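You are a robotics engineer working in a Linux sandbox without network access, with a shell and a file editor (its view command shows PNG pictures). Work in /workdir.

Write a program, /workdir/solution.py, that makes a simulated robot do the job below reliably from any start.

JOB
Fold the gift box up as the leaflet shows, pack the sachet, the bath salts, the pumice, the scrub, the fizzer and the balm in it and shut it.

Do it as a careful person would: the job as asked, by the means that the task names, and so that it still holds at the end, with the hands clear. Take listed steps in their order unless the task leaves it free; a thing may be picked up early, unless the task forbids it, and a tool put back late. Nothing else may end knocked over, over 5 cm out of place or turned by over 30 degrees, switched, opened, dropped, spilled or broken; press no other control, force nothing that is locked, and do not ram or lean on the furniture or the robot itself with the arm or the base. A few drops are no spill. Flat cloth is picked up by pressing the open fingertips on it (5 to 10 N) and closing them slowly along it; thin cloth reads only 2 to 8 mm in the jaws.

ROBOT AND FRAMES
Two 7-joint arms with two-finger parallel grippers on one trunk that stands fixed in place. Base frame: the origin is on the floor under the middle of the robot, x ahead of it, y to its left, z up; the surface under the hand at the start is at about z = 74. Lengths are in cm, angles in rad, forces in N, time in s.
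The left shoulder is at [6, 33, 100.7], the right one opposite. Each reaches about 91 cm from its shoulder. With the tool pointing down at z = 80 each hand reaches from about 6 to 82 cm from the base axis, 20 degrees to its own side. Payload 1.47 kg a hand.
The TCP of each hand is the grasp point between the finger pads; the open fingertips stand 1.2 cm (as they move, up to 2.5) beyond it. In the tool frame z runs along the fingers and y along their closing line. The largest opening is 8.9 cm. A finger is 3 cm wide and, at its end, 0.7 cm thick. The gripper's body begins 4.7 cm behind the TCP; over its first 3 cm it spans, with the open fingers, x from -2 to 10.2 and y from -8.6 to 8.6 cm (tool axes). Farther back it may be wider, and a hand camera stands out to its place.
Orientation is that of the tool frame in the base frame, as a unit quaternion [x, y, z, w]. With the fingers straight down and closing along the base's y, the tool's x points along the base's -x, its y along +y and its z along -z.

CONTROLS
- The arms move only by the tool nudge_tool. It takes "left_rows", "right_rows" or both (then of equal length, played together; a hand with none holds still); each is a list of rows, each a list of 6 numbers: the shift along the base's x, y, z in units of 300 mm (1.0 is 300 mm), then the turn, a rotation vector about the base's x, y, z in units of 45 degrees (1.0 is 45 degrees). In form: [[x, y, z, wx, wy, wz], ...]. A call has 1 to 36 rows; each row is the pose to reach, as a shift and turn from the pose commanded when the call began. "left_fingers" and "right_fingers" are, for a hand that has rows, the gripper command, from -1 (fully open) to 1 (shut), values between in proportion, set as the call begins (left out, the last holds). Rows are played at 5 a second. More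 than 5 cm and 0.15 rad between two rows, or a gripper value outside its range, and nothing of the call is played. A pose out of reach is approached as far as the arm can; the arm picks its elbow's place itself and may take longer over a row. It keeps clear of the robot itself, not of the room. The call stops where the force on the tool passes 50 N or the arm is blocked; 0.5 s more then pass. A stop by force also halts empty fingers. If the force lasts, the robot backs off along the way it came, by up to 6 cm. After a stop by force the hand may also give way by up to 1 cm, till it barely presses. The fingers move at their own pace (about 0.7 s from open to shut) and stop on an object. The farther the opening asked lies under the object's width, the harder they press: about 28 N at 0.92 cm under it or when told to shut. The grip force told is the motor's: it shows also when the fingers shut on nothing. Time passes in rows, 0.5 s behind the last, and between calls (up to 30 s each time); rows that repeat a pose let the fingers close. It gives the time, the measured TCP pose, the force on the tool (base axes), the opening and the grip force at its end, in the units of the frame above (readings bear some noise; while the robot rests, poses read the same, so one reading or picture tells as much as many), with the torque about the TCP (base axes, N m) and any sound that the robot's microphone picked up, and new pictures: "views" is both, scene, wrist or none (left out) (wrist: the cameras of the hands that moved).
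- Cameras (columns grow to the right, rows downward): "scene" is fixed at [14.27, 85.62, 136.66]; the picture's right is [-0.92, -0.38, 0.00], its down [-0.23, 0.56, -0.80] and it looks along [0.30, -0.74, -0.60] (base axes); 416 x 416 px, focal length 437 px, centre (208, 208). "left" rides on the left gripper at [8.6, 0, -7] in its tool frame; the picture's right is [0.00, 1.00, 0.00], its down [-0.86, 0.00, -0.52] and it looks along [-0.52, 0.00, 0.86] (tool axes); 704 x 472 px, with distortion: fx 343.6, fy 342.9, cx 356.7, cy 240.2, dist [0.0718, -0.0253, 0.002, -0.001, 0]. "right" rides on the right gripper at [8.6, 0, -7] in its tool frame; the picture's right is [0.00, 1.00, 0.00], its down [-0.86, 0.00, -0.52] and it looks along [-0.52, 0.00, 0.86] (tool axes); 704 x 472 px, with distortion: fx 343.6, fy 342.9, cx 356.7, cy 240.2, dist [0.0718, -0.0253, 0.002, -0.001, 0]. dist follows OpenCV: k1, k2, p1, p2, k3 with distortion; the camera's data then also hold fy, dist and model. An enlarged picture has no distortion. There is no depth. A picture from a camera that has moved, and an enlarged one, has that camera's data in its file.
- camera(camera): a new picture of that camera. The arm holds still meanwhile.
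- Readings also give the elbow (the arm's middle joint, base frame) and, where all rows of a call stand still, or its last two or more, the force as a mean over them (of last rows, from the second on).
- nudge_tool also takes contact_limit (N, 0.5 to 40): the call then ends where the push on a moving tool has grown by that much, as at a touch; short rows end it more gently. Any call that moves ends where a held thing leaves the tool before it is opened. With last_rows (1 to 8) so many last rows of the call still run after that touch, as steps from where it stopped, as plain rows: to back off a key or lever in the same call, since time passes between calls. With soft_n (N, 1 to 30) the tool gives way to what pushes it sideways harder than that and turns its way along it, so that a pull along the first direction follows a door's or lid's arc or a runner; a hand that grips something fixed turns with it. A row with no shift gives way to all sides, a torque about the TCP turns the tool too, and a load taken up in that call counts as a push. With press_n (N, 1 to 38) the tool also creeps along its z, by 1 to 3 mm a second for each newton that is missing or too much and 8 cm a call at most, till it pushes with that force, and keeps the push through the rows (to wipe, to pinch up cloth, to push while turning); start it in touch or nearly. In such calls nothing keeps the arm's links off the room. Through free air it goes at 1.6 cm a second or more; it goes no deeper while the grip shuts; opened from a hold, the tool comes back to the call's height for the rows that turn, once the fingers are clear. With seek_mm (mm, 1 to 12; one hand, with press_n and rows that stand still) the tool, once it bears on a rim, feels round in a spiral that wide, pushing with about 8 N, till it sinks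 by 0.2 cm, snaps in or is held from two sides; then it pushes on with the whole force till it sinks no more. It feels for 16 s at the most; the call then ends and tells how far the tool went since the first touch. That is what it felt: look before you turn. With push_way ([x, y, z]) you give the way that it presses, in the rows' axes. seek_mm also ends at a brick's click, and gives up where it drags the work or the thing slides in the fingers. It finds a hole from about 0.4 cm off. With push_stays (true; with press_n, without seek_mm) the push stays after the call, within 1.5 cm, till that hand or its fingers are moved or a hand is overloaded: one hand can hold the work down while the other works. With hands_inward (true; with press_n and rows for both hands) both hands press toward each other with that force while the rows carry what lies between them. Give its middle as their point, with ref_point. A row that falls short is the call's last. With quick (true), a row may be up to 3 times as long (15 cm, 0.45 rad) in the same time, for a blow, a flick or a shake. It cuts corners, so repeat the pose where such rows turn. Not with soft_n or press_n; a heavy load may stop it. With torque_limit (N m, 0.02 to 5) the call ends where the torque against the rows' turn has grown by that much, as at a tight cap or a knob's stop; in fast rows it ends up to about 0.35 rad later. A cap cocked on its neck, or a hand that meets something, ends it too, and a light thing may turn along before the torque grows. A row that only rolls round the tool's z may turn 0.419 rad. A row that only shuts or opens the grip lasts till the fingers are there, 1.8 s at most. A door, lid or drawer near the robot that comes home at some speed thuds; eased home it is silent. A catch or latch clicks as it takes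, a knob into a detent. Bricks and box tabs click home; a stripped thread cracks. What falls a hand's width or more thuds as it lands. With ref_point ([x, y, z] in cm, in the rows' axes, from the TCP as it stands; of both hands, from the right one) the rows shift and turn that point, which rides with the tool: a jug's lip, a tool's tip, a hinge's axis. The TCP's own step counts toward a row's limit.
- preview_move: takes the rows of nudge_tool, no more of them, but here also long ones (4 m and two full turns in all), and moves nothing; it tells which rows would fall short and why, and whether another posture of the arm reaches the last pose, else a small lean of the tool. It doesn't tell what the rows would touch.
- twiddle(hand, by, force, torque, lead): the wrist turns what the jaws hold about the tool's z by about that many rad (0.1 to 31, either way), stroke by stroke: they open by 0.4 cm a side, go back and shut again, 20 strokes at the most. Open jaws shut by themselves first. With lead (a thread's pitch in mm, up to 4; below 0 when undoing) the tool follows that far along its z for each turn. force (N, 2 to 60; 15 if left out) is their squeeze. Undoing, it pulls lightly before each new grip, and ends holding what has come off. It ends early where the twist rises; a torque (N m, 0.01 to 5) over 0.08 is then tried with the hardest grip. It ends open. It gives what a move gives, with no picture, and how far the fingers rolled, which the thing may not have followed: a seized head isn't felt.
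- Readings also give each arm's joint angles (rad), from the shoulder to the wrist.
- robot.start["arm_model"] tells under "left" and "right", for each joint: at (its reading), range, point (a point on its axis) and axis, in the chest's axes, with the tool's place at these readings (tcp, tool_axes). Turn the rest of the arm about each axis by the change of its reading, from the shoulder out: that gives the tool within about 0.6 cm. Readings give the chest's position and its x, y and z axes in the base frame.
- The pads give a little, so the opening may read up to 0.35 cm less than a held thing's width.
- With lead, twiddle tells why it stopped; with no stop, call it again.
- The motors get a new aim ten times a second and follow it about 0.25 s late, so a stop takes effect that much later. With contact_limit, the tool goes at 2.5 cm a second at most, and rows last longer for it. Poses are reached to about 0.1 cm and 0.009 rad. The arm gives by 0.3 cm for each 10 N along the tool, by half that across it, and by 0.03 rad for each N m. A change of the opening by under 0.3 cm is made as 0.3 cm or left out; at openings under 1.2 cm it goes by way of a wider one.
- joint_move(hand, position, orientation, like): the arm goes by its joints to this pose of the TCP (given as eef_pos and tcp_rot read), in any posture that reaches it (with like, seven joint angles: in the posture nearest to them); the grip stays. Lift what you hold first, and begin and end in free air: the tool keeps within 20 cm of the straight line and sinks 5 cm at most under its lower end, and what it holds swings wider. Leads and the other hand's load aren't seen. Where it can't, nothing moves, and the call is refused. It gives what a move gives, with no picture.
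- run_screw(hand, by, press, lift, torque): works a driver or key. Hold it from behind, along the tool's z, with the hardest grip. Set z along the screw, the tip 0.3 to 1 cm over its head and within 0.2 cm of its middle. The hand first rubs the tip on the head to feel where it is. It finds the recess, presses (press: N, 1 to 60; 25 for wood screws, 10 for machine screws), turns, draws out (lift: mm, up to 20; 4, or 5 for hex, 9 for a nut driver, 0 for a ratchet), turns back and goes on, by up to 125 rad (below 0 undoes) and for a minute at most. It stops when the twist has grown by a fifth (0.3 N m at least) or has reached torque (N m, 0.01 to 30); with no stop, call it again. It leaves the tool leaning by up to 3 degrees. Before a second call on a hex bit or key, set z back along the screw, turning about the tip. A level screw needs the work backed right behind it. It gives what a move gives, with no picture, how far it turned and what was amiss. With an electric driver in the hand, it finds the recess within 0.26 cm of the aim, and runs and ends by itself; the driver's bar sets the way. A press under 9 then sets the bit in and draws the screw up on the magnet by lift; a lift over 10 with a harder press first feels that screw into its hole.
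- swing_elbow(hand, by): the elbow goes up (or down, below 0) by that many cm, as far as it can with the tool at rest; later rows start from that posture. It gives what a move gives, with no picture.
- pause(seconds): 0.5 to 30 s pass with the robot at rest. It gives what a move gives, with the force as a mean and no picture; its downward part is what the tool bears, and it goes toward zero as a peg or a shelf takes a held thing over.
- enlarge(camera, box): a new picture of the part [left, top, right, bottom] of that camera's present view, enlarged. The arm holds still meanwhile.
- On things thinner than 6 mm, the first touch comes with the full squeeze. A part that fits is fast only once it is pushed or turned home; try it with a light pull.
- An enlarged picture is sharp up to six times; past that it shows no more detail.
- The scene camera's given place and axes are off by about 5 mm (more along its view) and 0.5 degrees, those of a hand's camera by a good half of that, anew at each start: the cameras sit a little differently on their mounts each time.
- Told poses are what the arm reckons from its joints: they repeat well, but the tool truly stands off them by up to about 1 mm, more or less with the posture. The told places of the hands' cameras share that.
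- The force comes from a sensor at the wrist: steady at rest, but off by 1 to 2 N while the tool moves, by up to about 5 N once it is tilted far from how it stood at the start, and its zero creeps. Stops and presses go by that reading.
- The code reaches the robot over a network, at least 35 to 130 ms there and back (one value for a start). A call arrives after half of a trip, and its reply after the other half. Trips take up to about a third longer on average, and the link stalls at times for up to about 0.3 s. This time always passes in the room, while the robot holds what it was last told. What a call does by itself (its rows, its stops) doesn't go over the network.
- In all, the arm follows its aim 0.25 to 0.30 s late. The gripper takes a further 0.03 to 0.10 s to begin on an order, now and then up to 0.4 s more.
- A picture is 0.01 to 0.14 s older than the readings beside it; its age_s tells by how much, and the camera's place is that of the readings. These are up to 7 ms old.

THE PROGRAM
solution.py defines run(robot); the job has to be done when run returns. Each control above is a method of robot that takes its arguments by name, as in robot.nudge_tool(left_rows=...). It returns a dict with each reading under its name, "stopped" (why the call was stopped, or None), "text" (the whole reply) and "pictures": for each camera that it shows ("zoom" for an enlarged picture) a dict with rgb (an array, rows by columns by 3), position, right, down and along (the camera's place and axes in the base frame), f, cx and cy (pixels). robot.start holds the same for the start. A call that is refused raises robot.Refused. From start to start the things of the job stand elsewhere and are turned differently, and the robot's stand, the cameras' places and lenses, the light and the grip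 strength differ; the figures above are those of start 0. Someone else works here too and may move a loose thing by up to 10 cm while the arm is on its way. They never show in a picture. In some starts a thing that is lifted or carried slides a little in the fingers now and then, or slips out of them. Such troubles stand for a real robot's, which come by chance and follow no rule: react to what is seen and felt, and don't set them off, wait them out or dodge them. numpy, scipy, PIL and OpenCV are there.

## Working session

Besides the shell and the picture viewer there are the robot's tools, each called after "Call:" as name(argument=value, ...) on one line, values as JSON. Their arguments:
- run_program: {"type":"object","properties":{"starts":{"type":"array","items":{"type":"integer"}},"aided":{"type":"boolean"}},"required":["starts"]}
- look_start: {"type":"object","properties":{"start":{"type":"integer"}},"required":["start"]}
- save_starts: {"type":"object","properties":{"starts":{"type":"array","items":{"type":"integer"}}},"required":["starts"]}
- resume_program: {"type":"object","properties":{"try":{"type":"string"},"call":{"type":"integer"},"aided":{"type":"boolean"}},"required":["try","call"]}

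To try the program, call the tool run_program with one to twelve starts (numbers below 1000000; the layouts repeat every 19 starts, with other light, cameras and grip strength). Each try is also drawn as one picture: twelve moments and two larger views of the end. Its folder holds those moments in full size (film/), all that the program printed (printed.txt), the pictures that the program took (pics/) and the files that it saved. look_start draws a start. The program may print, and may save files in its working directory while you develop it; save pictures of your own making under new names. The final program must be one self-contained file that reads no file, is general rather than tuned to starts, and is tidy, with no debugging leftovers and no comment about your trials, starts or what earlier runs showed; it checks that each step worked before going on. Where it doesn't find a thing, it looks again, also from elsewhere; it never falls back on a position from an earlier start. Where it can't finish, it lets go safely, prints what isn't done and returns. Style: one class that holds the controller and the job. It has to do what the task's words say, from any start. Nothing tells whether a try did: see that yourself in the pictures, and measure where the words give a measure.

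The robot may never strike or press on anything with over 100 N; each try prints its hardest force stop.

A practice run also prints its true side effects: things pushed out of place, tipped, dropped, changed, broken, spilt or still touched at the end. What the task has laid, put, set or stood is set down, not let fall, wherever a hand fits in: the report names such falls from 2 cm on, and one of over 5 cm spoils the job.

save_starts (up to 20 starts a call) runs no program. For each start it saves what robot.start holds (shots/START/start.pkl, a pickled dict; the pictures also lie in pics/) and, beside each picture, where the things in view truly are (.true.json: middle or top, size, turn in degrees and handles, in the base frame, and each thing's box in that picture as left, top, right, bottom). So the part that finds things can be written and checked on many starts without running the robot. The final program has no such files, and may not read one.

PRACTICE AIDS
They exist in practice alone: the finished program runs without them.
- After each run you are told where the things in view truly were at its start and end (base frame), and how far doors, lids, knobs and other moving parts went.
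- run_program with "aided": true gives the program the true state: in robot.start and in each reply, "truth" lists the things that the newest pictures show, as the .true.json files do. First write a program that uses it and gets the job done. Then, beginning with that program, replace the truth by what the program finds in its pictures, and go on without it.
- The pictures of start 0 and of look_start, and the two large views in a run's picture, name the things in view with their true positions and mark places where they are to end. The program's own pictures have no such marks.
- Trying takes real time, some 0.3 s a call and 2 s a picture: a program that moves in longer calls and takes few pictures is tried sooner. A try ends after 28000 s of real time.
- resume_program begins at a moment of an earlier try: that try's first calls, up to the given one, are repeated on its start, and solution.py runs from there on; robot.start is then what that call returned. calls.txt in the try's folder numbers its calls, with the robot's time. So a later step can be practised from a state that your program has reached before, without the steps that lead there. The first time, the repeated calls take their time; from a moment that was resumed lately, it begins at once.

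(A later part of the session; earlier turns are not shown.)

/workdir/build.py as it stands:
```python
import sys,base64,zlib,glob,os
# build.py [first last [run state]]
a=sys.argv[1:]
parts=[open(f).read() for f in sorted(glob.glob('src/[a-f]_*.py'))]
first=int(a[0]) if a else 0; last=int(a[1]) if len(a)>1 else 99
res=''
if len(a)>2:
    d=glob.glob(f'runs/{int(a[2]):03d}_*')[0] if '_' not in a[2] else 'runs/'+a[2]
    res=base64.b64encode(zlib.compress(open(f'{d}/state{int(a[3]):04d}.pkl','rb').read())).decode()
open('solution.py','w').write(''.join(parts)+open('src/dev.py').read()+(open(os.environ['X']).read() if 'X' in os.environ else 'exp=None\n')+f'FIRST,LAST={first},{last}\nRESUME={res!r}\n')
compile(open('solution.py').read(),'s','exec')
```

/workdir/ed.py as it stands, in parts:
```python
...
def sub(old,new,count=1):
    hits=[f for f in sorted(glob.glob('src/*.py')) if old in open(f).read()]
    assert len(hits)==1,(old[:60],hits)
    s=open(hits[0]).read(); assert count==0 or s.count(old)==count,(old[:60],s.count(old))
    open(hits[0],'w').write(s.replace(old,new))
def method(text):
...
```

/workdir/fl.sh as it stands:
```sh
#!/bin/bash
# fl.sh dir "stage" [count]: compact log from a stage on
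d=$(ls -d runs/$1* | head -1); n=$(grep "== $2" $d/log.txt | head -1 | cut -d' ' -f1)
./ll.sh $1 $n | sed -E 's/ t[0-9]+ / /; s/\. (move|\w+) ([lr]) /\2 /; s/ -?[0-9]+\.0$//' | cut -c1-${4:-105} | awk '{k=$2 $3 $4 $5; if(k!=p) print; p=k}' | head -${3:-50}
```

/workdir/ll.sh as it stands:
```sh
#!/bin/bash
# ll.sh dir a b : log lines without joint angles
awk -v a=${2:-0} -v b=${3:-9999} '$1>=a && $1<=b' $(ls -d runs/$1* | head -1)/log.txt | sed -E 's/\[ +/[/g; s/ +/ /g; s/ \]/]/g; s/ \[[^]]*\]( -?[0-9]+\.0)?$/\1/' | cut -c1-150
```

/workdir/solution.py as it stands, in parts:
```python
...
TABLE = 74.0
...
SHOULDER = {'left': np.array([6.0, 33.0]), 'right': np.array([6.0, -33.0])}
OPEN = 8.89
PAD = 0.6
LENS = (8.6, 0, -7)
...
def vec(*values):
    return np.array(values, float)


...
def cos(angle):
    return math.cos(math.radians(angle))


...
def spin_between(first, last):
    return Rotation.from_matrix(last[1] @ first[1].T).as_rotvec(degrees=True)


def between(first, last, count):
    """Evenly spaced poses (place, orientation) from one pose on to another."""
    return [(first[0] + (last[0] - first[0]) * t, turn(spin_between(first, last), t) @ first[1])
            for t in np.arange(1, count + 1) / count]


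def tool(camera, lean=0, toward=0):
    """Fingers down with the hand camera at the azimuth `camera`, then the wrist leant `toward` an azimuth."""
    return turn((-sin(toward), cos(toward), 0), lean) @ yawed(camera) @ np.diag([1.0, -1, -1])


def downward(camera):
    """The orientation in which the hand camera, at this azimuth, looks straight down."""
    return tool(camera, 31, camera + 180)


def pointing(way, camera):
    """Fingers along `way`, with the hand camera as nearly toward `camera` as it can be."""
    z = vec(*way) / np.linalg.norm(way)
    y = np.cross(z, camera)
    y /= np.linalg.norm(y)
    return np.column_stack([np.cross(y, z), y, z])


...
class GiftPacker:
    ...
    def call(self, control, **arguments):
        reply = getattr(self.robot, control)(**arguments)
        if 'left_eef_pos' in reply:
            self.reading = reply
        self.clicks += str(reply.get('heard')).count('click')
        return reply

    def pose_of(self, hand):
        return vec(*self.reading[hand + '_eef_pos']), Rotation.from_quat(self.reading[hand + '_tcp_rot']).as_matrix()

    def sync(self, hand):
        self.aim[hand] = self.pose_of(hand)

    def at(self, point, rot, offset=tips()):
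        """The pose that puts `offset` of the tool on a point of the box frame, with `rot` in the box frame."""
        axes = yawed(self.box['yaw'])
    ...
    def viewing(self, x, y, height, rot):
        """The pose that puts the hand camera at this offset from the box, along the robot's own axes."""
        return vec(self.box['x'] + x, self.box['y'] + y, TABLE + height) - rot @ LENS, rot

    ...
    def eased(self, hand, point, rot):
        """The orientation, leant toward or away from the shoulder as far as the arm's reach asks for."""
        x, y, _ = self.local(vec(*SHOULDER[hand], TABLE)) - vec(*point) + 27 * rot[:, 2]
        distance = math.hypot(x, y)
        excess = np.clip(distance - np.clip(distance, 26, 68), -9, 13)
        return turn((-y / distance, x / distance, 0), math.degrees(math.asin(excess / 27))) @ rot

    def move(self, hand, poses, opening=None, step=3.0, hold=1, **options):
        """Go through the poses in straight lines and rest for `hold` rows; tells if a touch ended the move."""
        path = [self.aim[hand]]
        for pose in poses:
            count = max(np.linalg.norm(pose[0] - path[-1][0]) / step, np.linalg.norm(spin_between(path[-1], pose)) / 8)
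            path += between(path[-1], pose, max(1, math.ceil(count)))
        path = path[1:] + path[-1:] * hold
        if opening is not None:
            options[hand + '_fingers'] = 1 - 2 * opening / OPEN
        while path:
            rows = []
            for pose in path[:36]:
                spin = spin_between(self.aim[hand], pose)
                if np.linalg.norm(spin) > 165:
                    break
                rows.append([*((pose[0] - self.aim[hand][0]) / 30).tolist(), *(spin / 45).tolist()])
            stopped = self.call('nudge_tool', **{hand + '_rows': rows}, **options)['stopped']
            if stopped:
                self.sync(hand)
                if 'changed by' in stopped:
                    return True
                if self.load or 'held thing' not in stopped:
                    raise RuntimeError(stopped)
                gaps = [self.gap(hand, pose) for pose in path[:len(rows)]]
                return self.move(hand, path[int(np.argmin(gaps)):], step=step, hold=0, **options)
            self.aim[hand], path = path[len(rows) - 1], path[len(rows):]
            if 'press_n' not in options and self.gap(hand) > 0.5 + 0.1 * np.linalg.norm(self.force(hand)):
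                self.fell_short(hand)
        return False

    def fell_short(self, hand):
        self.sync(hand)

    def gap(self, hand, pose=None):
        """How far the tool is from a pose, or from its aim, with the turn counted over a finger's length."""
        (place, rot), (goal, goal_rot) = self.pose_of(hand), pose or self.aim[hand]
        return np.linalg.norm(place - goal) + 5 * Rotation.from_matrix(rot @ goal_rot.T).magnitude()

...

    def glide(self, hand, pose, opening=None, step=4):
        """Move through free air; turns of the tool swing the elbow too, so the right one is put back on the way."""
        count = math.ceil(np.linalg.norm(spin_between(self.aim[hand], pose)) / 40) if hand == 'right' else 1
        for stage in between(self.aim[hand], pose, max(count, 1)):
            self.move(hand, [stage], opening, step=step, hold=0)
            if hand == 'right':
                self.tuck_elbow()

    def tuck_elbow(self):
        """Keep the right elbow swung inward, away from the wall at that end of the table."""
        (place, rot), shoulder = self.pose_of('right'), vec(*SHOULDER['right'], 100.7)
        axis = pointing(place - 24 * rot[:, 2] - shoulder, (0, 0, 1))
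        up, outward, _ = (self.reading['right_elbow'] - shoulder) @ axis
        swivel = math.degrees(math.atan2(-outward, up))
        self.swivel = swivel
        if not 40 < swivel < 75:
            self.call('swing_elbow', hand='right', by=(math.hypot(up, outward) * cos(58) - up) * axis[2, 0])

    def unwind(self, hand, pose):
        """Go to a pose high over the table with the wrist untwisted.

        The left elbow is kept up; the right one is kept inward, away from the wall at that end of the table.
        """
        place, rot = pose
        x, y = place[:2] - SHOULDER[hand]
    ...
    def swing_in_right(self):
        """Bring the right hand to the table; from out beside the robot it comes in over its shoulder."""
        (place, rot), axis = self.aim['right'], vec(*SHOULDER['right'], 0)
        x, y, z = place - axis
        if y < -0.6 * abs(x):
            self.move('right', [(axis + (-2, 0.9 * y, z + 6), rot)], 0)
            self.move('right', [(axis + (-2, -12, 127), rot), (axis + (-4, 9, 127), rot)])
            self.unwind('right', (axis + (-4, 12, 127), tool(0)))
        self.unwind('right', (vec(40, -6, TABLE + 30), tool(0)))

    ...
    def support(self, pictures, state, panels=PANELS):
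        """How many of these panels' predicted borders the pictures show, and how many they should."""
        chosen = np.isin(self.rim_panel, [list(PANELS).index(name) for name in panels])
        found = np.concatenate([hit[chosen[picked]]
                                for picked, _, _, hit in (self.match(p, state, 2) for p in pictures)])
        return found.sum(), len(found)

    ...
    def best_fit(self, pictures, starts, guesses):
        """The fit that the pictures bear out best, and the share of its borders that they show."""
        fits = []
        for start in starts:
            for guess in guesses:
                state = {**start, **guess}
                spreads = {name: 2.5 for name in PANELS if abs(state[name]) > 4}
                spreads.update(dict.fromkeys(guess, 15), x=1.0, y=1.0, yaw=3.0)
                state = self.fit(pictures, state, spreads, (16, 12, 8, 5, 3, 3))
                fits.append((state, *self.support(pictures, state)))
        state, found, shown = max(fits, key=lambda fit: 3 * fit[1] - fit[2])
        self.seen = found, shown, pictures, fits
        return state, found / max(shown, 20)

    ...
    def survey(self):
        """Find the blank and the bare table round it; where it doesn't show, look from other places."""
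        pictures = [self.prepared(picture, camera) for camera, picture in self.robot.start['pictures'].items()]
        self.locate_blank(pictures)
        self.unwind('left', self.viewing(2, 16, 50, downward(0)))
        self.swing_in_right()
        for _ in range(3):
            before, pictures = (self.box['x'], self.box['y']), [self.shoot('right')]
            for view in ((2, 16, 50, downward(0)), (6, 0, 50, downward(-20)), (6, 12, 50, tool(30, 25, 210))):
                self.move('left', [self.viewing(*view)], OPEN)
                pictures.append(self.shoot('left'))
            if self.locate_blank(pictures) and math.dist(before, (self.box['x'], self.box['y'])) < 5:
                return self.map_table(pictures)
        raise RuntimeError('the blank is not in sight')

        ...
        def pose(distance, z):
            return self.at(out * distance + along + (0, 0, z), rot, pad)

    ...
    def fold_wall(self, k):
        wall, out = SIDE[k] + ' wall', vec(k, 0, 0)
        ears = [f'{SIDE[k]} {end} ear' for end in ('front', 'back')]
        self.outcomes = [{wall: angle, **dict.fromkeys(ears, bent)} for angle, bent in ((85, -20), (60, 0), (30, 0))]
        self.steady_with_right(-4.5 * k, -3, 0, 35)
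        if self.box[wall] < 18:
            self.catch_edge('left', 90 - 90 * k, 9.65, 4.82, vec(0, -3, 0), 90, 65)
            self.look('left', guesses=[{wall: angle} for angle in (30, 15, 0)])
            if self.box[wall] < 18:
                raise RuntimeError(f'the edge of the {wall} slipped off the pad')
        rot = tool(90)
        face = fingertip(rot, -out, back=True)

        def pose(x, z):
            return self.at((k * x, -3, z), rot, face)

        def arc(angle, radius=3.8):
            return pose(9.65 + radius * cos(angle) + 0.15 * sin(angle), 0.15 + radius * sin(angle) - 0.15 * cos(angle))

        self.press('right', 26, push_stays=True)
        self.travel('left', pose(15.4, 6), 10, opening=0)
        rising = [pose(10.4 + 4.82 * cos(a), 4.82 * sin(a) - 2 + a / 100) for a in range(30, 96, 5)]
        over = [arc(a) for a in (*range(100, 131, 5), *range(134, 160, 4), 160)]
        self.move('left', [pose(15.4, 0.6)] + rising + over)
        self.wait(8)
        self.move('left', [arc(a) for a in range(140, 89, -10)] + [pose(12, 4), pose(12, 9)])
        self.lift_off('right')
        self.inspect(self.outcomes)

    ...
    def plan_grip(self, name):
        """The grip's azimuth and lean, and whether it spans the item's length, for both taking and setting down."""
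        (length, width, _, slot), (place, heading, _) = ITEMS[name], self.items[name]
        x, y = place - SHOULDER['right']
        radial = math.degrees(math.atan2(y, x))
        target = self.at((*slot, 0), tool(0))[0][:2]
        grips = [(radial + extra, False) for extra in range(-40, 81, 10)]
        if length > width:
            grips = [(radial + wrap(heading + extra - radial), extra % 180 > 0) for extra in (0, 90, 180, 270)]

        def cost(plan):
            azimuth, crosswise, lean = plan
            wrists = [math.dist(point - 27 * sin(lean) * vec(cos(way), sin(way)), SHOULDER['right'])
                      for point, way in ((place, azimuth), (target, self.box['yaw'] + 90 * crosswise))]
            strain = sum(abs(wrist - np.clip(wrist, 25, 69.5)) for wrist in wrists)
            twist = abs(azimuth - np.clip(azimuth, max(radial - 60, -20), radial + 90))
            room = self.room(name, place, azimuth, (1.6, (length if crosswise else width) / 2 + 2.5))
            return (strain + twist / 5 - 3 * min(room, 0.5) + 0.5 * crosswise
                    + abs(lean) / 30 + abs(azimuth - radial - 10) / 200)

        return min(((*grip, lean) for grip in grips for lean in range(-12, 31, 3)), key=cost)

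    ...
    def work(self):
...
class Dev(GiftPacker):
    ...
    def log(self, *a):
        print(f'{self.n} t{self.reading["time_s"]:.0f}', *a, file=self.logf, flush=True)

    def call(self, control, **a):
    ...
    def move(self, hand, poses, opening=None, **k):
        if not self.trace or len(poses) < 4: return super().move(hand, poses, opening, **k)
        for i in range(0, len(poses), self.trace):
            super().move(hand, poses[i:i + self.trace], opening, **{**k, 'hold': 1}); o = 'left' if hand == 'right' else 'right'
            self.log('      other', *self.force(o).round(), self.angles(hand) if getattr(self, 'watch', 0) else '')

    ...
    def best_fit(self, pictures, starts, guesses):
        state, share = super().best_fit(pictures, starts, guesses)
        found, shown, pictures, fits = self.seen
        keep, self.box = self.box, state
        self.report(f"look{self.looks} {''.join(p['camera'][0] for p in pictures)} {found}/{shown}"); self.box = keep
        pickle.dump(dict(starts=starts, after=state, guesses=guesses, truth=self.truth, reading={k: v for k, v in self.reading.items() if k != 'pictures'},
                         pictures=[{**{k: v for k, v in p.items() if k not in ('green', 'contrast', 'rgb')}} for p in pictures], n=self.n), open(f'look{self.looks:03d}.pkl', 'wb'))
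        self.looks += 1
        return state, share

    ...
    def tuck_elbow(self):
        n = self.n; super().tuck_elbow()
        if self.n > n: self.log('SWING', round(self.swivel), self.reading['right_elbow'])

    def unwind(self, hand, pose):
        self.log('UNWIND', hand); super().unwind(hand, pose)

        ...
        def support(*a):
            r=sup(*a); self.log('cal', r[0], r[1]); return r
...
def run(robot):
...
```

```bash
cd /workdir && cat > p.py <<'EOF'
from ed import *
method('''
    def glide(self, hand, pose, opening=None, step=4):
        """Move through free air; the elbow swings with the tool, so the right one is put back on the way."""
        if hand == 'left':
            return self.move(hand, [pose], opening, step=step, hold=0)
        self.tuck_elbow()
        start = self.aim[hand]
        count = max(np.linalg.norm(spin_between(start, pose)) / 40, math.dist(start[0], pose[0]) / 20)
        for stage in between(start, pose, max(math.ceil(count), 1)):
            self.move(hand, [stage], opening, step=step, hold=0)
            self.tuck_elbow()

    def tuck_elbow(self):
        """Keep the right elbow swung inward, away from the wall at that end of the table."""
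        (place, rot), shoulder = self.pose_of('right'), vec(*SHOULDER['right'], 100.7)
        axis = pointing(place - 24 * rot[:, 2] - shoulder, (0, 0, 1))
        up, outward, _ = (self.reading['right_elbow'] - shoulder) @ axis
        swivel = math.degrees(math.atan2(-outward, up))
        if swivel < 3 and not self.load:
            self.move('right', [(vec(*place[:2], HOME[2]), rot), (HOME, rot)])
            self.unwind('right', (HOME, tool(0)))
        elif 3 < swivel < 40 or swivel > 75:
            self.call('swing_elbow', hand='right', by=(math.hypot(up, outward) * cos(58) - up) * axis[2, 0])
''')
sub("OPEN = 8.89\n","HOME = np.array([40, -6, TABLE + 30])\nOPEN = 8.89\n")
sub("self.unwind('right', (vec(40, -6, TABLE + 30), tool(0)))","self.unwind('right', (HOME, tool(0)))")
sub("np.clip(wrist, 25, 69.5)","np.clip(wrist, 30, 69.5)")
sub("range(-12, 31, 3)","range(-15, 31, 3)")
sub("""            for view in ((2, 16, 50, downward(0)), (6, 0, 50, downward(-20)), (6, 12, 50, tool(30, 25, 210))):
                self.move('left', [self.viewing(*view)], OPEN)
""","""            for *view, opening in ((2, 16, 50, downward(0), OPEN), (6, 0, 50, downward(-20), 0),
                                   (6, 12, 50, tool(30, 25, 210), 0)):
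                self.move('left', [self.viewing(*view)], opening)
""")
sub("""        rot = tool(90)
        face = fingertip""","""        rot = self.eased('left', (15 * k, -3, 0), tool(90))
        face = fingertip""")
sub("""        self.seen = found, shown, pictures, fits
""","")
sub("""                self.fell_short(hand)
        return False

    def fell_short(self, hand):
        self.sync(hand)
""","""                self.sync(hand)
        return False
""")
sub("""    def fell_short(self, hand):
        self.log('SHORT', hand, round(self.gap(hand), 2), self.reading[hand + '_joint angles'])
        super().fell_short(hand)
""","""    def sync(self, hand):
        f = sys._getframe(1)
        if f.f_code.co_name == 'move' and not f.f_locals.get('stopped'): self.log('SHORT', hand, round(self.gap(hand), 2), self.reading[hand + '_joint angles'])
        super().sync(hand)
""")
sub("        found, shown, pictures, fits = self.seen\n","        found, shown = self.support(pictures, state)\n")
sub("""        n = self.n; super().tuck_elbow()
        if self.n > n: self.log('SWING', round(self.swivel), self.reading['right_elbow'])""","""        n = self.n; e = self.reading['right_elbow']; super().tuck_elbow()
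        if self.n > n: self.log('SWING', e, self.reading['right_elbow'])""")
EOF
python3 p.py && cat > final.py <<'EOF'
import glob
s=''.join(open(f).read() for f in sorted(glob.glob('src/[a-f]_*.py')))+'\n\ndef run(robot):\n    GiftPacker(robot).work()\n'
compile(s,'s','exec'); open('solution.py','w').write(s); print(len(s.splitlines()),'lines; long:',[i+1 for i,l in enumerate(s.splitlines()) if len(l)>120])
EOF
python3 final.py; python3 build.py; sed -n 1,5p runs/067_start198/log.txt; grep -n "SHORT\|spot" runs/067_start198/log.txt | head
```

```text
1338 lines; long: [399]
0 t0 look0 srl 392/463 67.05 29.67 -4.0 e(1.0 0.5 0.0)
0 t0 UNWIND left
1 t5    . unwind l [-1.59 15.97 37.45] [ 0.4 -0.3  0. ] 8.88 g0 [ 0.1  0.1 -0.4  1.7  0.2  0.9 -0.3]
2 t8    . move r [-56.68 -93.06  32.32] [0.2 0.2 0.1] 0.0 g23 [-1.2 -0.8 -0.3  2.3 -0.2  1.6  1.8] -18.0
3 t12    . move r [-61.21 -58.06  50.55] [0.2 0.  0. ] 0.0 g23 [-1.2 -1.2 -0.   1.6 -0.   2.7  1.9] -10.0
49:43 t60 spot [69. 21.]
121:111 t176 spot [63. 21.]
175:162 t253 SHORT left 0.9 [0.278, 1.292, -0.325, 0.428, 0.325, 1.494, 1.688]
179:165 t256 SHORT left 2.06 [0.279, 1.292, -0.325, 0.429, 0.325, 1.492, 1.688]
181:166 t257 SHORT left 4.74 [0.272, 1.283, -0.283, 0.442, 0.283, 1.48, 1.696]
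183:167 t258 SHORT left 4.26 [0.272, 1.283, -0.283, 0.442, 0.283, 1.48, 1.696]
185:168 t259 SHORT left 1.99 [0.258, 1.285, -0.269, 0.377, 0.269, 1.531, 1.705]
188:170 t261 SHORT left 1.02 [0.251, 1.208, -0.209, 0.4, 0.204, 1.571, 1.716]
190:171 t262 SHORT right 2.13 [-1.855, -1.147, 2.119, 1.51, 1.826, 1.171, -1.831]
214:195 t296 SHORT left 4.41 [0.255, 1.23, -0.204, 0.44, 0.164, 1.456, 1.534]
```

Call:
run_program(starts=[209,210,212,214,217,223], aided=true)

```text
start 209: the program ran to its end; ended at 620 s after 390 calls; force stops 0; side effects: gift box front is still touched; gift box inner is still touched; picture: runs/080_start209/film.png
truly, at the start (base frame, cm): gift box middle [38.0, 16.4, 74.1], turned 2.0 degrees; sachet middle [52.9, -29.8, 75.6], turned -125.0 degrees; gift box inside top [38.0, 16.5, 74.3], turned 2.0 degrees; bath salts middle [33.9, -25.4, 75.7], turned -134.0 degrees; pumice middle [46.2, -24.1, 75.5], turned -129.0 degrees; scrub middle [39.2, -18.7, 75.6], turned -137.0 degrees; fizzer middle [47.5, -36.6, 75.6], turned -129.0 degrees; balm middle [40.7, -31.0, 75.4], turned -119.0 degrees; pink toiletry tray middle [43.4, -27.6, 74.6], turned -129.0 degrees; gift box inner wall middle [38.6, 0.4, 74.1], turned to 0.0 degrees (shut 90.0, open 0.0); gift box right front ear middle [50.4, 6.1, 74.1], turned to -0.0 degrees (shut 90.0, open 0.0); gift box leaflet middle [65.7, 12.8, 87.3], turned -95.0 degrees; gift box wall top middle [38.5, 3.1, 74.1], turned to -0.0 degrees (shut 90.0, open 0.0); gift box front wall middle [38.4, 5.8, 74.1], turned to -0.0 degrees (shut 90.0, open 0.0); gift box right side middle [50.1, 16.8, 74.1], turned to 0.0 degrees (shut 90.0, open 0.0); gift box left front ear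 middle [26.4, 5.2, 74.1], turned to -0.0 degrees (shut 90.0, open 0.0)
truly, at the end (base frame, cm): gift box middle [37.3, 20.2, 74.2], turned -2.0 degrees; sachet middle [52.9, -29.8, 75.6], turned -125.0 degrees; gift box inside top [37.3, 20.4, 74.3], turned -2.0 degrees; bath salts middle [33.9, -25.4, 75.7], turned -134.0 degrees; pumice middle [46.2, -24.1, 75.5], turned -129.0 degrees; scrub middle [39.2, -18.7, 75.6], turned -137.0 degrees; fizzer middle [47.5, -36.6, 75.6], turned -129.0 degrees; balm middle [40.7, -31.0, 75.4], turned -119.0 degrees; gift box wall top middle [37.0, 12.4, 79.0], turned to 80.8 degrees (shut 90.0, open 0.0); gift box inner wall middle [37.0, 12.7, 76.7], turned to 99.6 degrees (shut 90.0, open 0.0); gift box front wall middle [37.0, 12.1, 76.6], turned to 89.6 degrees (shut 90.0, open 0.0); gift box left front ear middle [30.3, 12.6, 76.6], turned to 89.6 degrees (shut 90.0, open 0.0); gift box right front ear middle [43.7, 12.1, 76.6], turned to 89.6 degrees (shut 90.0, open 0.0); gift box left side middle [27.6, 20.6, 76.6], turned to 90.0 degrees (shut 90.0, open 0.0); gift box right side middle [47.0, 19.9, 76.6], turned to 88.9 degrees (shut 90.0, open 0.0); gift box left back ear middle [30.6, 28.5, 76.5], turned to 86.0 degrees (shut 90.0, open 0.0)
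truly, parts that move: gift box inner wall turns from 90 (shut) to 0 (open) degrees: 0 at the start, 0 to 109.9 on the way, 99.6 at the end; gift box right front ear turns from 90 (shut) to 0 (open) degrees: -0 at the start, -27.9 to 145.9 on the way, 89.6 at the end; gift box wall top turns from 90 (shut) to 0 (open) degrees: -0 at the start, -0 to 97.7 on the way, 80.8 at the end; gift box front wall turns from 90 (shut) to 0 (open) degrees: -0 at the start, -0 to 90.6 on the way, 89.6 at the end; gift box right side turns from 90 (shut) to 0 (open) degrees: 0 at the start, 0 to 146.7 on the way, 88.9 at the end; gift box left front ear turns from 90 (shut) to 0 (open) degrees: -0 at the start, -68.1 to 148.2 on the way, 89.6 at the end; gift box lid turns from 90 (shut) to 0 (open) degrees: 0 at the start, 0 to 58.4 on the way, 9.2 at the end; gift box back wall turns from 90 (shut) to 0 (open) degrees: -0 at the start, -0 to -0 on the way, 0 at the end
run > fold_back > ensure > ensure RuntimeError('the back wall has failed')

start 210: the program ran to its end; ended at 714 s after 435 calls; force stops 0; side effects: none; picture: runs/080_start210/film.png
truly, at the start (base frame, cm): gift box middle [67.9, 23.4, 74.1], turned 38.0 degrees; sachet middle [58.6, -13.4, 75.6], turned 65.0 degrees; gift box inside top [67.8, 23.6, 74.3], turned 38.0 degrees; bath salts middle [78.1, -14.5, 75.7], turned 56.0 degrees; pumice middle [66.2, -17.9, 75.5], turned 61.0 degrees; scrub middle [74.0, -22.0, 75.6], turned 53.0 degrees; fizzer middle [62.8, -5.8, 75.6], turned 61.0 degrees; balm middle [70.5, -10.2, 75.4], turned 71.0 degrees; gift box left side middle [58.4, 16.0, 74.1], turned to 0.0 degrees (shut 90.0, open 0.0); gift box left back ear middle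 [51.9, 24.2, 74.1], turned to 0.0 degrees (shut 90.0, open 0.0); gift box left front ear middle [65.1, 7.5, 74.1], turned to -0.0 degrees (shut 90.0, open 0.0); gift box left lid wing middle [46.2, 33.0, 74.1], turned to 0.0 degrees (shut 90.0, open 0.0); gift box back wall middle [61.3, 31.7, 74.1], turned to -0.0 degrees (shut 90.0, open 0.0); pink toiletry tray middle [68.3, -14.0, 74.6], turned 61.0 degrees; gift box front wall middle [74.4, 15.1, 74.1], turned to -0.0 degrees (shut 90.0, open 0.0); gift box lid middle [55.1, 39.6, 74.1], turned to -0.0 degrees (shut 90.0, open 0.0)
truly, at the end (base frame, cm): gift box middle [64.8, 19.1, 74.2], turned -2.0 degrees; gift box inside top [64.8, 19.2, 74.3], turned -2.0 degrees; bath salts middle [78.1, -14.5, 75.7], turned 56.0 degrees; pumice middle [66.2, -17.9, 75.5], turned 61.0 degrees; scrub middle [74.0, -22.0, 75.6], turned 53.0 degrees; gift box lid flap middle [65.7, 49.3, 74.2], turned to 1.1 degrees (shut 90.0, open 0.0); gift box wall top middle [64.6, 11.2, 79.0], turned to 80.4 degrees (shut 90.0, open 0.0); gift box inner wall middle [64.6, 11.6, 76.7], turned to 98.6 degrees (shut 90.0, open 0.0); gift box front wall middle [64.5, 10.9, 76.6], turned to 89.5 degrees (shut 90.0, open 0.0); gift box left side middle [55.1, 19.4, 76.6], turned to 89.1 degrees (shut 90.0, open 0.0); gift box lid middle [65.4, 39.7, 74.1], turned to -0.0 degrees (shut 90.0, open 0.0); gift box right side middle [74.5, 18.8, 76.6], turned to 88.8 degrees (shut 90.0, open 0.0); gift box left back ear middle [58.0, 27.2, 76.6], turned to 87.1 degrees (shut 90.0, open 0.0); gift box right back ear middle [72.0, 27.0, 76.6], turned to 83.2 degrees (shut 90.0, open 0.0); gift box back wall middle [65.1, 29.6, 74.2], turned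 to 0.0 degrees (shut 90.0, open 0.0); gift box right lid wing middle [76.4, 39.7, 74.2], turned to 0.1 degrees (shut 90.0, open 0.0)
truly, parts that move: gift box left side turns from 90 (shut) to 0 (open) degrees: 0 at the start, 0 to 149 on the way, 89.1 at the end; gift box left back ear turns from 90 (shut) to 0 (open) degrees: 0 at the start, -37.9 to 148.5 on the way, 87.1 at the end; gift box left front ear turns from 90 (shut) to 0 (open) degrees: -0 at the start, -37.9 to 147.2 on the way, 89.6 at the end; gift box left lid wing turns from 90 (shut) to 0 (open) degrees: 0 at the start, 0 to 0.1 on the way, 0.1 at the end; gift box back wall turns from 90 (shut) to 0 (open) degrees: -0 at the start, -0 to -0 on the way, 0 at the end; gift box front wall turns from 90 (shut) to 0 (open) degrees: -0 at the start, -0 to 90.8 on the way, 89.5 at the end; gift box lid turns from 90 (shut) to 0 (open) degrees: -0 at the start, -0 to 6.7 on the way, -0 at the end; gift box right back ear turns from 90 (shut) to 0 (open) degrees: 0 at the start, -27.9 to 143.1 on the way, 83.2 at the end
run > fold_back > ensure > ensure RuntimeError('lifting the flap has failed')

start 212: the program ran to its end; ended at 1114 s after 693 calls; force stops 0; side effects: none; picture: runs/080_start212/film.png
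truly, at the start (base frame, cm): gift box middle [57.6, 26.9, 74.1], turned -8.0 degrees; sachet middle [55.6, -4.4, 75.6], turned -16.0 degrees; gift box inside top [57.7, 27.0, 74.3], turned -8.0 degrees; bath salts middle [57.4, -23.9, 75.7], turned -25.0 degrees; pumice middle [52.3, -12.6, 75.5], turned -20.0 degrees; scrub middle [49.4, -20.8, 75.6], turned -28.0 degrees; fizzer middle [63.7, -7.4, 75.6], turned -20.0 degrees; balm middle [60.6, -15.6, 75.4], turned -10.0 degrees; gift box left front ear middle [44.2, 17.9, 74.1], turned to -0.0 degrees (shut 90.0, open 0.0); gift box left side middle [45.7, 28.6, 74.1], turned to 0.0 degrees (shut 90.0, open 0.0); gift box wall top middle [55.8, 13.7, 74.1], turned to -0.0 degrees (shut 90.0, open 0.0); gift box front wall middle [56.1, 16.4, 74.1], turned to -0.0 degrees (shut 90.0, open 0.0); gift box inner wall middle [55.4, 11.0, 74.1], turned to 0.0 degrees (shut 90.0, open 0.0); gift box left back ear middle [47.2, 39.0, 74.1], turned to 0.0 degrees (shut 90.0, open 0.0); pink toiletry tray middle [56.5, -14.1, 74.6], turned -20.0 degrees; gift box right front ear middle [68.1, 14.5, 74.1], turned to -0.0 degrees (shut 90.0, open 0.0)
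truly, at the end (base frame, cm): gift box middle [47.1, 15.6, 74.1], turned 0.0 degrees; gift box inside top [47.1, 15.8, 74.3], turned 0.0 degrees; gift box wall top middle [47.1, 7.8, 79.0], turned to 82.3 degrees (shut 90.0, open 0.0); gift box right front ear middle [53.8, 7.8, 76.6], turned to 89.6 degrees (shut 90.0, open 0.0); gift box front wall middle [47.1, 7.5, 76.6], turned to 89.5 degrees (shut 90.0, open 0.0); gift box lid flap middle [47.1, 8.5, 76.9], turned to 87.1 degrees (shut 90.0, open 0.0); gift box inner wall middle [47.1, 8.1, 76.7], turned to 98.1 degrees (shut 90.0, open 0.0); pink toiletry tray middle [56.5, -14.1, 74.6], turned -20.0 degrees; gift box lid middle [47.1, 16.2, 78.9], turned to 91.4 degrees (shut 90.0, open 0.0); gift box right lid wing middle [56.0, 15.9, 77.1], turned to 101.0 degrees (shut 90.0, open 0.0); gift box right side middle [56.8, 15.6, 76.6], turned to 89.2 degrees (shut 90.0, open 0.0); gift box left lid wing middle [38.3, 16.0, 77.1], turned to 101.1 degrees (shut 90.0, open 0.0); gift box left side middle [37.5, 15.7, 76.6], turned to 90.0 degrees (shut 90.0, open 0.0); gift box right back ear middle [54.1, 23.5, 76.6], turned to 89.5 degrees (shut 90.0, open 0.0); gift box back wall middle [47.1, 23.8, 76.6], turned to 88.7 degrees (shut 90.0, open 0.0); gift box leaflet middle [89.9, 12.3, 87.3], turned -72.0 degrees
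truly, parts that move: gift box left front ear turns from 90 (shut) to 0 (open) degrees: -0 at the start, -60 to 148.4 on the way, 89.6 at the end; gift box left side turns from 90 (shut) to 0 (open) degrees: 0 at the start, 0 to 155 on the way, 90 at the end; gift box wall top turns from 90 (shut) to 0 (open) degrees: -0 at the start, -0 to 98.5 on the way, 82.3 at the end; gift box front wall turns from 90 (shut) to 0 (open) degrees: -0 at the start, -0 to 90.6 on the way, 89.5 at the end; gift box inner wall turns from 90 (shut) to 0 (open) degrees: 0 at the start, 0 to 108.2 on the way, 98.1 at the end; gift box left back ear turns from 90 (shut) to 0 (open) degrees: 0 at the start, -60 to 147.4 on the way, 89.5 at the end; gift box right front ear turns from 90 (shut) to 0 (open) degrees: -0 at the start, -26 to 144.4 on the way, 89.6 at the end; gift box lid turns from 90 (shut) to 0 (open) degrees: 0 at the start, 0 to 91.4 on the way, 91.4 at the end
packing the sachet: stopped in row 6 (right hand): the held thing left the tool; the commanded pose is now the measured one
packing the sachet: stopped in row 3 (right hand): the held thing left the tool; the commanded pose is now the measured one
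packing the pumice: the jaws have missed it
done 693 1113.6

start 214: the program ran to its end; ended at 1079 s after 654 calls; force stops 0; side effects: none; picture: runs/080_start214/film.png
truly, at the start (base frame, cm): gift box middle [44.1, 20.7, 74.1], turned 35.0 degrees; sachet middle [57.7, -27.7, 75.6], turned -167.0 degrees; gift box inside top [44.0, 20.8, 74.3], turned 35.0 degrees; bath salts middle [46.6, -11.7, 75.7], turned -176.0 degrees; pumice middle [56.5, -19.0, 75.5], turned -171.0 degrees; scrub middle [55.1, -10.3, 75.6], turned -179.0 degrees; fizzer middle [49.1, -29.1, 75.6], turned -171.0 degrees; balm middle [47.9, -20.4, 75.4], turned -161.0 degrees; gift box left front ear middle [40.3, 5.0, 74.1], turned to -0.0 degrees (shut 90.0, open 0.0); gift box left side middle [34.2, 13.8, 74.1], turned to 0.0 degrees (shut 90.0, open 0.0); gift box front wall middle [50.1, 12.0, 74.1], turned to -0.0 degrees (shut 90.0, open 0.0); gift box wall top middle [51.7, 9.8, 74.1], turned to -0.0 degrees (shut 90.0, open 0.0); pink toiletry tray middle [52.2, -19.7, 74.6], turned -171.0 degrees; gift box inner wall middle [53.2, 7.6, 74.1], turned to -0.0 degrees (shut 90.0, open 0.0); gift box left back ear middle [28.1, 22.4, 74.1], turned to 0.0 degrees (shut 90.0, open 0.0); gift box back wall middle [38.0, 29.4, 74.1], turned to -0.0 degrees (shut 90.0, open 0.0)
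truly, at the end (base frame, cm): gift box middle [43.2, 18.7, 74.1], turned 0.0 degrees; gift box inside top [43.2, 18.9, 74.3], turned 0.0 degrees; gift box wall top middle [43.1, 10.9, 79.0], turned to 82.4 degrees (shut 90.0, open 0.0); gift box right front ear middle [49.9, 10.8, 76.6], turned to 89.6 degrees (shut 90.0, open 0.0); gift box front wall middle [43.1, 10.5, 76.6], turned to 89.5 degrees (shut 90.0, open 0.0); gift box lid flap middle [43.1, 11.6, 77.0], turned to 87.0 degrees (shut 90.0, open 0.0); gift box inner wall middle [43.1, 11.2, 76.7], turned to 98.0 degrees (shut 90.0, open 0.0); gift box lid middle [43.2, 19.3, 78.9], turned to 91.5 degrees (shut 90.0, open 0.0); gift box right lid wing middle [52.0, 19.0, 77.1], turned to 100.9 degrees (shut 90.0, open 0.0); gift box right side middle [52.9, 18.7, 76.6], turned to 89.2 degrees (shut 90.0, open 0.0); pink toiletry tray middle [52.2, -19.7, 74.6], turned -171.0 degrees; gift box left lid wing middle [34.3, 19.1, 77.1], turned to 101.1 degrees (shut 90.0, open 0.0); gift box left side middle [33.6, 18.8, 76.6], turned to 91.3 degrees (shut 90.0, open 0.0); gift box right back ear middle [50.2, 26.5, 76.6], turned to 89.5 degrees (shut 90.0, open 0.0); gift box back wall middle [43.2, 26.9, 76.6], turned to 88.5 degrees (shut 90.0, open 0.0); gift box leaflet middle [76.8, 24.3, 87.3], turned -80.0 degrees
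truly, parts that move: gift box left front ear turns from 90 (shut) to 0 (open) degrees: -0 at the start, -64.1 to 148.8 on the way, 89.6 at the end; gift box left side turns from 90 (shut) to 0 (open) degrees: 0 at the start, 0 to 156.3 on the way, 91.3 at the end; gift box front wall turns from 90 (shut) to 0 (open) degrees: -0 at the start, -0 to 90.6 on the way, 89.5 at the end; gift box wall top turns from 90 (shut) to 0 (open) degrees: -0 at the start, -0 to 98.5 on the way, 82.4 at the end; gift box inner wall turns from 90 (shut) to 0 (open) degrees: -0 at the start, -0 to 108.4 on the way, 98 at the end; gift box left back ear turns from 90 (shut) to 0 (open) degrees: 0 at the start, -64 to 146.8 on the way, 89.5 at the end; gift box back wall turns from 90 (shut) to 0 (open) degrees: -0 at the start, -0 to 90.5 on the way, 88.5 at the end; gift box right back ear turns from 90 (shut) to 0 (open) degrees: 0 at the start, -27.9 to 145.5 on the way, 89.5 at the end
packing the bath salts: a finger has landed on something
done 654 1079.0

start 217: the program ran to its end; ended at 216 s after 157 calls; force stops 0; side effects: none; picture: runs/080_start217/film.png
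truly, at the start (base frame, cm): gift box middle [66.1, 29.2, 74.1], turned -4.0 degrees; sachet middle [68.0, -24.9, 75.6], turned 172.0 degrees; gift box inside top [66.2, 29.4, 74.3], turned -4.0 degrees; bath salts middle [63.3, -5.9, 75.7], turned 163.0 degrees; pumice middle [70.0, -16.3, 75.5], turned 168.0 degrees; scrub middle [71.7, -7.7, 75.6], turned 160.0 degrees; fizzer middle [59.5, -23.1, 75.6], turned 168.0 degrees; balm middle [61.4, -14.5, 75.4], turned 178.0 degrees; gift box left front ear middle [53.3, 19.4, 74.1], turned to -0.0 degrees (shut 90.0, open 0.0); gift box left side middle [54.1, 30.1, 74.1], turned to 0.0 degrees (shut 90.0, open 0.0); gift box wall top middle [65.2, 15.9, 74.1], turned to -0.0 degrees (shut 90.0, open 0.0); gift box inner wall middle [65.0, 13.2, 74.1], turned to -0.0 degrees (shut 90.0, open 0.0); gift box front wall middle [65.4, 18.6, 74.1], turned to -0.0 degrees (shut 90.0, open 0.0); pink toiletry tray middle [65.7, -15.4, 74.6], turned 168.0 degrees; gift box left back ear middle [54.9, 40.6, 74.1], turned to 0.0 degrees (shut 90.0, open 0.0)
truly, at the end (base frame, cm): gift box middle [72.8, 22.6, 74.2], turned 2.0 degrees; gift box inside top [72.8, 22.7, 74.3], turned 2.0 degrees; bath salts middle [63.3, -5.9, 75.7], turned 163.0 degrees; balm middle [61.4, -14.5, 75.4], turned 178.0 degrees; gift box left front ear middle [61.2, 11.3, 74.2], turned to 0.0 degrees (shut 90.0, open 0.0); gift box back wall middle [72.4, 33.1, 74.2], turned to -0.0 degrees (shut 90.0, open 0.0); gift box inner wall middle [73.5, 6.6, 74.2], turned to -0.0 degrees (shut 90.0, open 0.0); gift box wall top middle [73.4, 9.3, 74.2], turned to 0.1 degrees (shut 90.0, open 0.0); gift box front wall middle [73.3, 12.0,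 74.2], turned to -0.0 degrees (shut 90.0, open 0.0); gift box lid middle [71.9, 43.2, 74.2], turned to 0.0 degrees (shut 90.0, open 0.0); gift box left back ear middle [60.3, 32.6, 74.2], turned to 0.0 degrees (shut 90.0, open 0.0); gift box right back ear middle [84.4, 33.6, 74.2], turned to 0.0 degrees (shut 90.0, open 0.0); gift box left lid wing middle [60.9, 43.0, 74.2], turned to 0.0 degrees (shut 90.0, open 0.0); gift box left side middle [60.8, 22.1, 74.2], turned to -0.0 degrees (shut 90.0, open 0.0); gift box right lid wing middle [82.9, 44.0, 74.2], turned to 0.0 degrees (shut 90.0, open 0.0); gift box right side middle [84.9, 23.1, 74.2], turned to 0.0 degrees (shut 90.0, open 0.0)
truly, parts that move: gift box left front ear turns from 90 (shut) to 0 (open) degrees: -0 at the start, -0 to -0 on the way, 0 at the end; gift box left side turns from 90 (shut) to 0 (open) degrees: 0 at the start, 0 to 0 on the way, -0 at the end; gift box wall top turns from 90 (shut) to 0 (open) degrees: -0 at the start, -0 to 0.1 on the way, 0.1 at the end; gift box inner wall turns from 90 (shut) to 0 (open) degrees: -0 at the start, -0 to -0 on the way, -0 at the end; gift box front wall turns from 90 (shut) to 0 (open) degrees: -0 at the start, -0 to -0 on the way, -0 at the end; gift box left back ear turns from 90 (shut) to 0 (open) degrees: 0 at the start, 0 to 0 on the way, 0 at the end; gift box lid turns from 90 (shut) to 0 (open) degrees: 0 at the start, 0 to 0 on the way, 0 at the end; gift box back wall turns from 90 (shut) to 0 (open) degrees: -0 at the start, -0 to -0 on the way, -0 at the end
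the near wall: the edge of the near wall slipped off the pad
the near wall: the right hand does not get to its place
the near wall: the right hand does not get to its place
run > fold_sides > ensure > ensure RuntimeError('the near wall has failed')

start 223: the program ran to its end; ended at 871 s after 550 calls; force stops 0; side effects: none; picture: runs/080_start223/film.png
truly, at the start (base frame, cm): gift box middle [33.8, 13.2, 74.1], turned -10.0 degrees; sachet middle [26.6, -21.1, 75.6], turned 16.0 degrees; gift box inside top [33.9, 13.3, 74.3], turned -10.0 degrees; bath salts middle [38.7, -36.5, 75.7], turned 7.0 degrees; pumice middle [28.3, -29.7, 75.5], turned 12.0 degrees; scrub middle [30.3, -38.3, 75.6], turned 4.0 degrees; fizzer middle [35.1, -19.2, 75.6], turned 12.0 degrees; balm middle [36.9, -27.9, 75.4], turned 22.0 degrees; gift box right front ear middle [43.8, 0.5, 74.1], turned to -0.0 degrees (shut 90.0, open 0.0); gift box right side middle [45.7, 11.0, 74.1], turned to 0.0 degrees (shut 90.0, open 0.0); gift box inner wall middle [31.0, -2.6, 74.1], turned to 0.0 degrees (shut 90.0, open 0.0); gift box wall top middle [31.5, 0.0, 74.1], turned to -0.0 degrees (shut 90.0, open 0.0); gift box front wall middle [32.0, 2.7, 74.1], turned to -0.0 degrees (shut 90.0, open 0.0); gift box leaflet middle [67.4, 9.0, 87.3], turned -96.0 degrees; gift box right back ear middle [47.5, 21.4, 74.1], turned to 0.0 degrees (shut 90.0, open 0.0); pink toiletry tray middle [32.6, -28.8, 74.6], turned 12.0 degrees
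truly, at the end (base frame, cm): gift box middle [41.1, 20.0, 74.1], turned 0.0 degrees; sachet middle [41.2, 17.7, 75.3], turned 0.0 degrees; gift box inside top [41.1, 20.2, 74.3], turned 0.0 degrees; bath salts middle [40.6, 23.6, 75.4], turned 0.0 degrees; pumice middle [28.3, -29.7, 75.5], turned 12.0 degrees; scrub middle [30.3, -38.3, 75.6], turned 4.0 degrees; fizzer middle [35.1, -19.2, 75.6], turned 12.0 degrees; balm middle [36.9, -27.9, 75.4], turned 22.0 degrees; gift box lid flap middle [41.2, 41.6, 90.2], turned to 54.0 degrees (shut 90.0, open 0.0); gift box lid middle [41.1, 37.3, 82.4], turned to 22.8 degrees (shut 90.0, open 0.0); gift box right lid wing middle [50.3, 36.0, 83.8], turned to 92.8 degrees (shut 90.0, open 0.0); gift box left lid wing middle [32.2, 36.1, 83.7], turned to 99.6 degrees (shut 90.0, open 0.0); pink toiletry tray middle [32.6, -28.8, 74.6], turned 12.0 degrees; gift box back wall middle [41.1, 30.3, 75.3], turned to 28.1 degrees (shut 90.0, open 0.0); gift box right back ear middle [48.1, 28.0, 76.6], turned to 85.5 degrees (shut 90.0, open 0.0); gift box left back ear middle [34.2, 28.0, 76.5], turned to 86.3 degrees (shut 90.0, open 0.0)
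truly, parts that move: gift box right front ear turns from 90 (shut) to 0 (open) degrees: -0 at the start, -27.3 to 144 on the way, 89.6 at the end; gift box right side turns from 90 (shut) to 0 (open) degrees: 0 at the start, 0 to 145.9 on the way, 88.8 at the end; gift box inner wall turns from 90 (shut) to 0 (open) degrees: 0 at the start, 0 to 109.8 on the way, 99.3 at the end; gift box wall top turns from 90 (shut) to 0 (open) degrees: -0 at the start, -0 to 98 on the way, 79.7 at the end; gift box front wall turns from 90 (shut) to 0 (open) degrees: -0 at the start, -0 to 90.5 on the way, 89.5 at the end; gift box right back ear turns from 90 (shut) to 0 (open) degrees: 0 at the start, -27.2 to 145.7 on the way, 85.5 at the end; gift box lid turns from 90 (shut) to 0 (open) degrees: 0 at the start, 0 to 48.7 on the way, 22.8 at the end; gift box back wall turns from 90 (shut) to 0 (open) degrees: -0 at the start, -0 to 28.1 on the way, 28.1 at the end
packing the pumice: the right hand does not get to its place
packing the pumice: stopped in row 12 (right hand): the arm was blocked (forearm on something outside); the commanded pose is now the measured one
run > pack_all > ensure > ensure > inspect > park > travel > glide > tuck_elbow > tuck_elbow > move > move RuntimeError('stopped in row 6 (right hand): the arm was blocked; the commanded pose is now the measured one')
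```

```bash
cd /workdir && ./fl.sh 080_start209 "lifting the flap" 75 150
```

```text
316 look27 lr 374/390 37.18 20.29 -2.2 e(-0.0 -0.0 -0.2) fwr89 wt85/80 iw95/98 nw91 nfe85/90 nbe86 fw88 ffe82/90 fbe86
316 == lifting the flap
317 r [7.17 -18.36 18.63] [-0.1 -0.5 0.2] 2.18 g0
318 r [4.87 -12.69 16.31] [0. -0.3 0.] 5.95 g0
319 r [4.95 -12.6 16.37] [-0.2 -0.1 0.2] 5.95 g0
319 SWING [2.01, -15.5, 124.5]
320 r [2.54 -6.74 14.09] [-0.4 -0.8 0.3] 5.95 g0
321 r [0.02 -0.93 11.83] [0.3 -0.6 -0.3] 5.95 g0
322 r [0.01 -1.03 9.65] [0. -0.8 0.] 5.95 g0
323 look28 r 110/111 37.21 20.31 -2.1 e(0.0 0.0 -0.1) fwr89 wt85/80 iw95/98 nw90 nfe85/90 nbe86 fw88 ffe82/90 fbe86
324 r [-0.05 -0.96 1.01] [0.1 -0.9 0.3] 5.95 g0
325 r [0.05 -0.91 0.63] [-1.8 -2.4 6.5] 6.11 g3
326 r [0.13 -0.82 0.45] [-5.8 -6.6 25.6] 6.59 g12
327 l [-1.41 11.06 20.7] [-0.1 0.9 0.1] 6.02 g0
328 l [-0.1 28.58 11.62] [-0.4 0.9 0.2] 8.9 g0
329 l [-0.11 28.52 4.01] [-0.2 0.9 0.1] 8.9 g0
330 look29 l 53/55 37.39 20.32 -2.1 e(0.1 0.0 -0.1) fwr89 wt85/80 iw95/98 nw90 nfe85/90 nbe86 fw88 ffe82/90 fbe86
331 l [-0.15 28.42 -0.17] [-0. 1.1 -0.] 8.9 g0
332 l [-0.14 28.42 -0.87] [-0.3 1. 0.2] 8.9 g0
333 l [-0.06 28.51 -0.99] [-1.9 1.7 4.6] 8.93 g0
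334 l [0.03 27.69 -1.02] [-1.3 13.6 4.4] 8.93 g0
335 l [0.11 27.52 0.44] [0.3 19.2 1.2] 8.93 g0
336 l [0.12 26.14 2.01] [-2. 13.1 8.2] 8.93 g0
337 l [-0.17 29.71 5.2] [-0.2 1. -0.2] 8.9 g0
338 look30 l 48/48 37.48 20.34 -2.2 e(0.2 0.1 -0.2) fwr89 wt85/80 iw95/98 fl27/24 nw90 nfe85/90 nbe86 fw88 ffe82/90 fbe86
339 STOP stopped in row 4 (right hand): the held thing left the tool; the commanded pose is now the measured one
339 r [-0.27 -1.02 2.67] [0. -0.7 -0.1] 6.05 g0
340 r [-0.31 -1.07 8.42] [-0.5 -0.5 0.] 6.05 g0
340 == the back wall
341 r [-0.34 -1. 11.79] [-0.5 -0.4 0.1] 6.05 g0
342 r [0. -3.33 11.72] [-0.1 -0.4 0.3] 3.23 g0
343 r [0.15 -5.62 11.58] [-0.1 -0.8 -0.2] 3.23 g0
344 r [-0.02 -7.8 11.54] [-0.1 -0.4 0.1] 3.23 g0
345 r [-0.02 -7.86 8.93] [-0.1 -0.6 0.2] 3.23 g0
346 look31 r 62/62 37.27 20.22 -2.2 e(-0.0 0.0 -0.2) fwr89 wt85/80 iw95/98 fl27/24 nw90 nfe85/90 nbe86 fw88 ffe82/90 fbe86
347 r [-0.02 -7.83 2.32] [-0.1 -0.2 0.2] 3.23 g0
348 r [-0.02 -7.84 2.42] [0. -0.3 0.1] 0.96 g20
349 l [0.06 29.03 4.73] [-0. 1.2 -0.2] 8.9 g0
350 look32 l 47/48 37.49 20.31 -2.1 e(0.2 0.1 -0.1) fwr89 wt85/81 iw95/100 fl27/24 nw90 nfe85/90 nbe86 fw88 ffe82/90 fbe86
351 l [0.08 16.95 14.8] [-1.1 3.5 2.6] 8.9 g0
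352 l [0.07 19.82 16.43] [-0.7 2.4 1.5] 0.0 g14
353 l [0.07 19.83 16.43] [-0.3 1.7 0.4] 4.0 g0
354 l [-0.01 19.82 23.43] [-0. 0.8 -0.1] 4.0 g0
355 l [0.4 22.03 30.61] [-0.1 1. 0.] 4.0 g0
356 l [0.39 22.01 30.56] [-0.2 1. 0.1] 4.0 g0
357 look33 l 204/221 37.29 20.28 -2.3 e(-0.0 0.1 -0.3) fwr90 wt85/81 iw95/100 bw-4/0 l23/47 fl30/47 nw91 nfe85/90 nbe86 fw89 ffe82/90 fbe86
358 l [0.51 22.05 30.56] [-0.1 1. 0.1] 4.0 g0
359 l [0.04 29.02 11.51] [-0.1 0.4 0.1] 8.9 g0
360 l [0.05 29.04 4.71] [-0.3 1.2 -0.1] 8.9 g0
361 look34 l 28/33 37.47 20.30 -2.2 e(0.2 0.1 -0.2) fwr90 wt85/81 iw95/100 bw-4/0 l23/17 fl30/36 nw91 nfe85/90 nbe86 fw89 ffe82/90 fbe86
362 l [0.06 16.69 14.75] [-0.7 2.1 0.8] 8.9 g0
363 l [0.09 19.69 16.47] [0.4 3.2 2.3] 0.45 g18
364 l [0.07 4.06 20.9] [-1.1 2.7 -0.7] 0.38 g18
365 l [0.07 4.08 20.89] [-0.9 2.5 -0.7] 0.38 g18
365 r [-0.18 -7.95 2.43] [0.5 -1.6 0.1] 0.96 g19
366 l [0.07 17.53 19.01] [-0.5 2. 2.7] 0.29 g17
367 l [0.07 17.48 18.92] [-0. 1.1 0.2] 4.0 g1
368 l [0.05 17.51 23.52] [-0.2 1.4 0.] 4.0 g0
369 l [0.29 22.02 30.57] [-0.2 0.9 -0.1] 4.0 g0
370 l [0.31 21.99 30.55] [-0.1 0.9 -0.1] 4.0 g0
371 look35 l 195/212 37.26 20.29 -2.2 e(-0.0 0.1 -0.2) fwr90 wt85/81 iw95/100 bw18/0 l36/47 fl9 nw91 nfe85/90 nbe86 fw89 ffe82/90 fbe86
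372 l [0.5 22.02 30.56] [-0.2 0.9 -0.1] 4.0 g0
373 l [0.08 29.05 20.12] [-0.2 0.6 0.1] 8.9 g0
374 l [0.1 29.15 4.79] [-0. 3.7 1.6] 8.83 g0
375 look36 l 0/12 37.26 20.29 -2.2 e(-0.0 0.2 -0.2) fwr90 wt85/81 iw95/100 bw18/0 l36/14 fl9/118 nw91 nfe85/90 nbe86 fw89 ffe82/90 fbe86
376 l [0.05 28.98 20.02] [-0.1 0.8 -0.5] 8.9 g0
377 l [0.34 21.88 30.66] [-0.4 0.4 -0.3] 8.9 g0
378 l [0.34 21.97 30.62] [-0. 1. -0.] 8.9 g0
379 look37 l 147/227 37.25 20.24 -2.1 e(-0.0 0.0 -0.1) fwr90 wt85/81 iw95/100 bw17/0 l34/14 fl8/59 nw91 nfe85/90 nbe86 fw89 ffe82/90 fbe86
380 look38 l 147/227 37.25 20.24 -2.1 e(-0.0 0.0 -0.1) fwr90 wt85/81 iw95/100 bw17/0 l34/14 fl8/59 nw91 nfe85/90 nbe86 fw89 ffe82/90 fbe86
381 l [0.4 22.01 30.62] [-0.1 1. 0.] 8.9 g0
382 l [0.04 29.03 19.46] [-0.2 0.9 0.1] 8.9 g0
383 l [0. 29.03 4.73] [-0.3 1.1 -0.1] 8.9 g0
384 l [0.04 18.1 14.5] [-0. 1.1 0.] 8.9 g0
385 l [0.05 21.04 16.39] [-0.1 1. 0.] 0.0 g16
```

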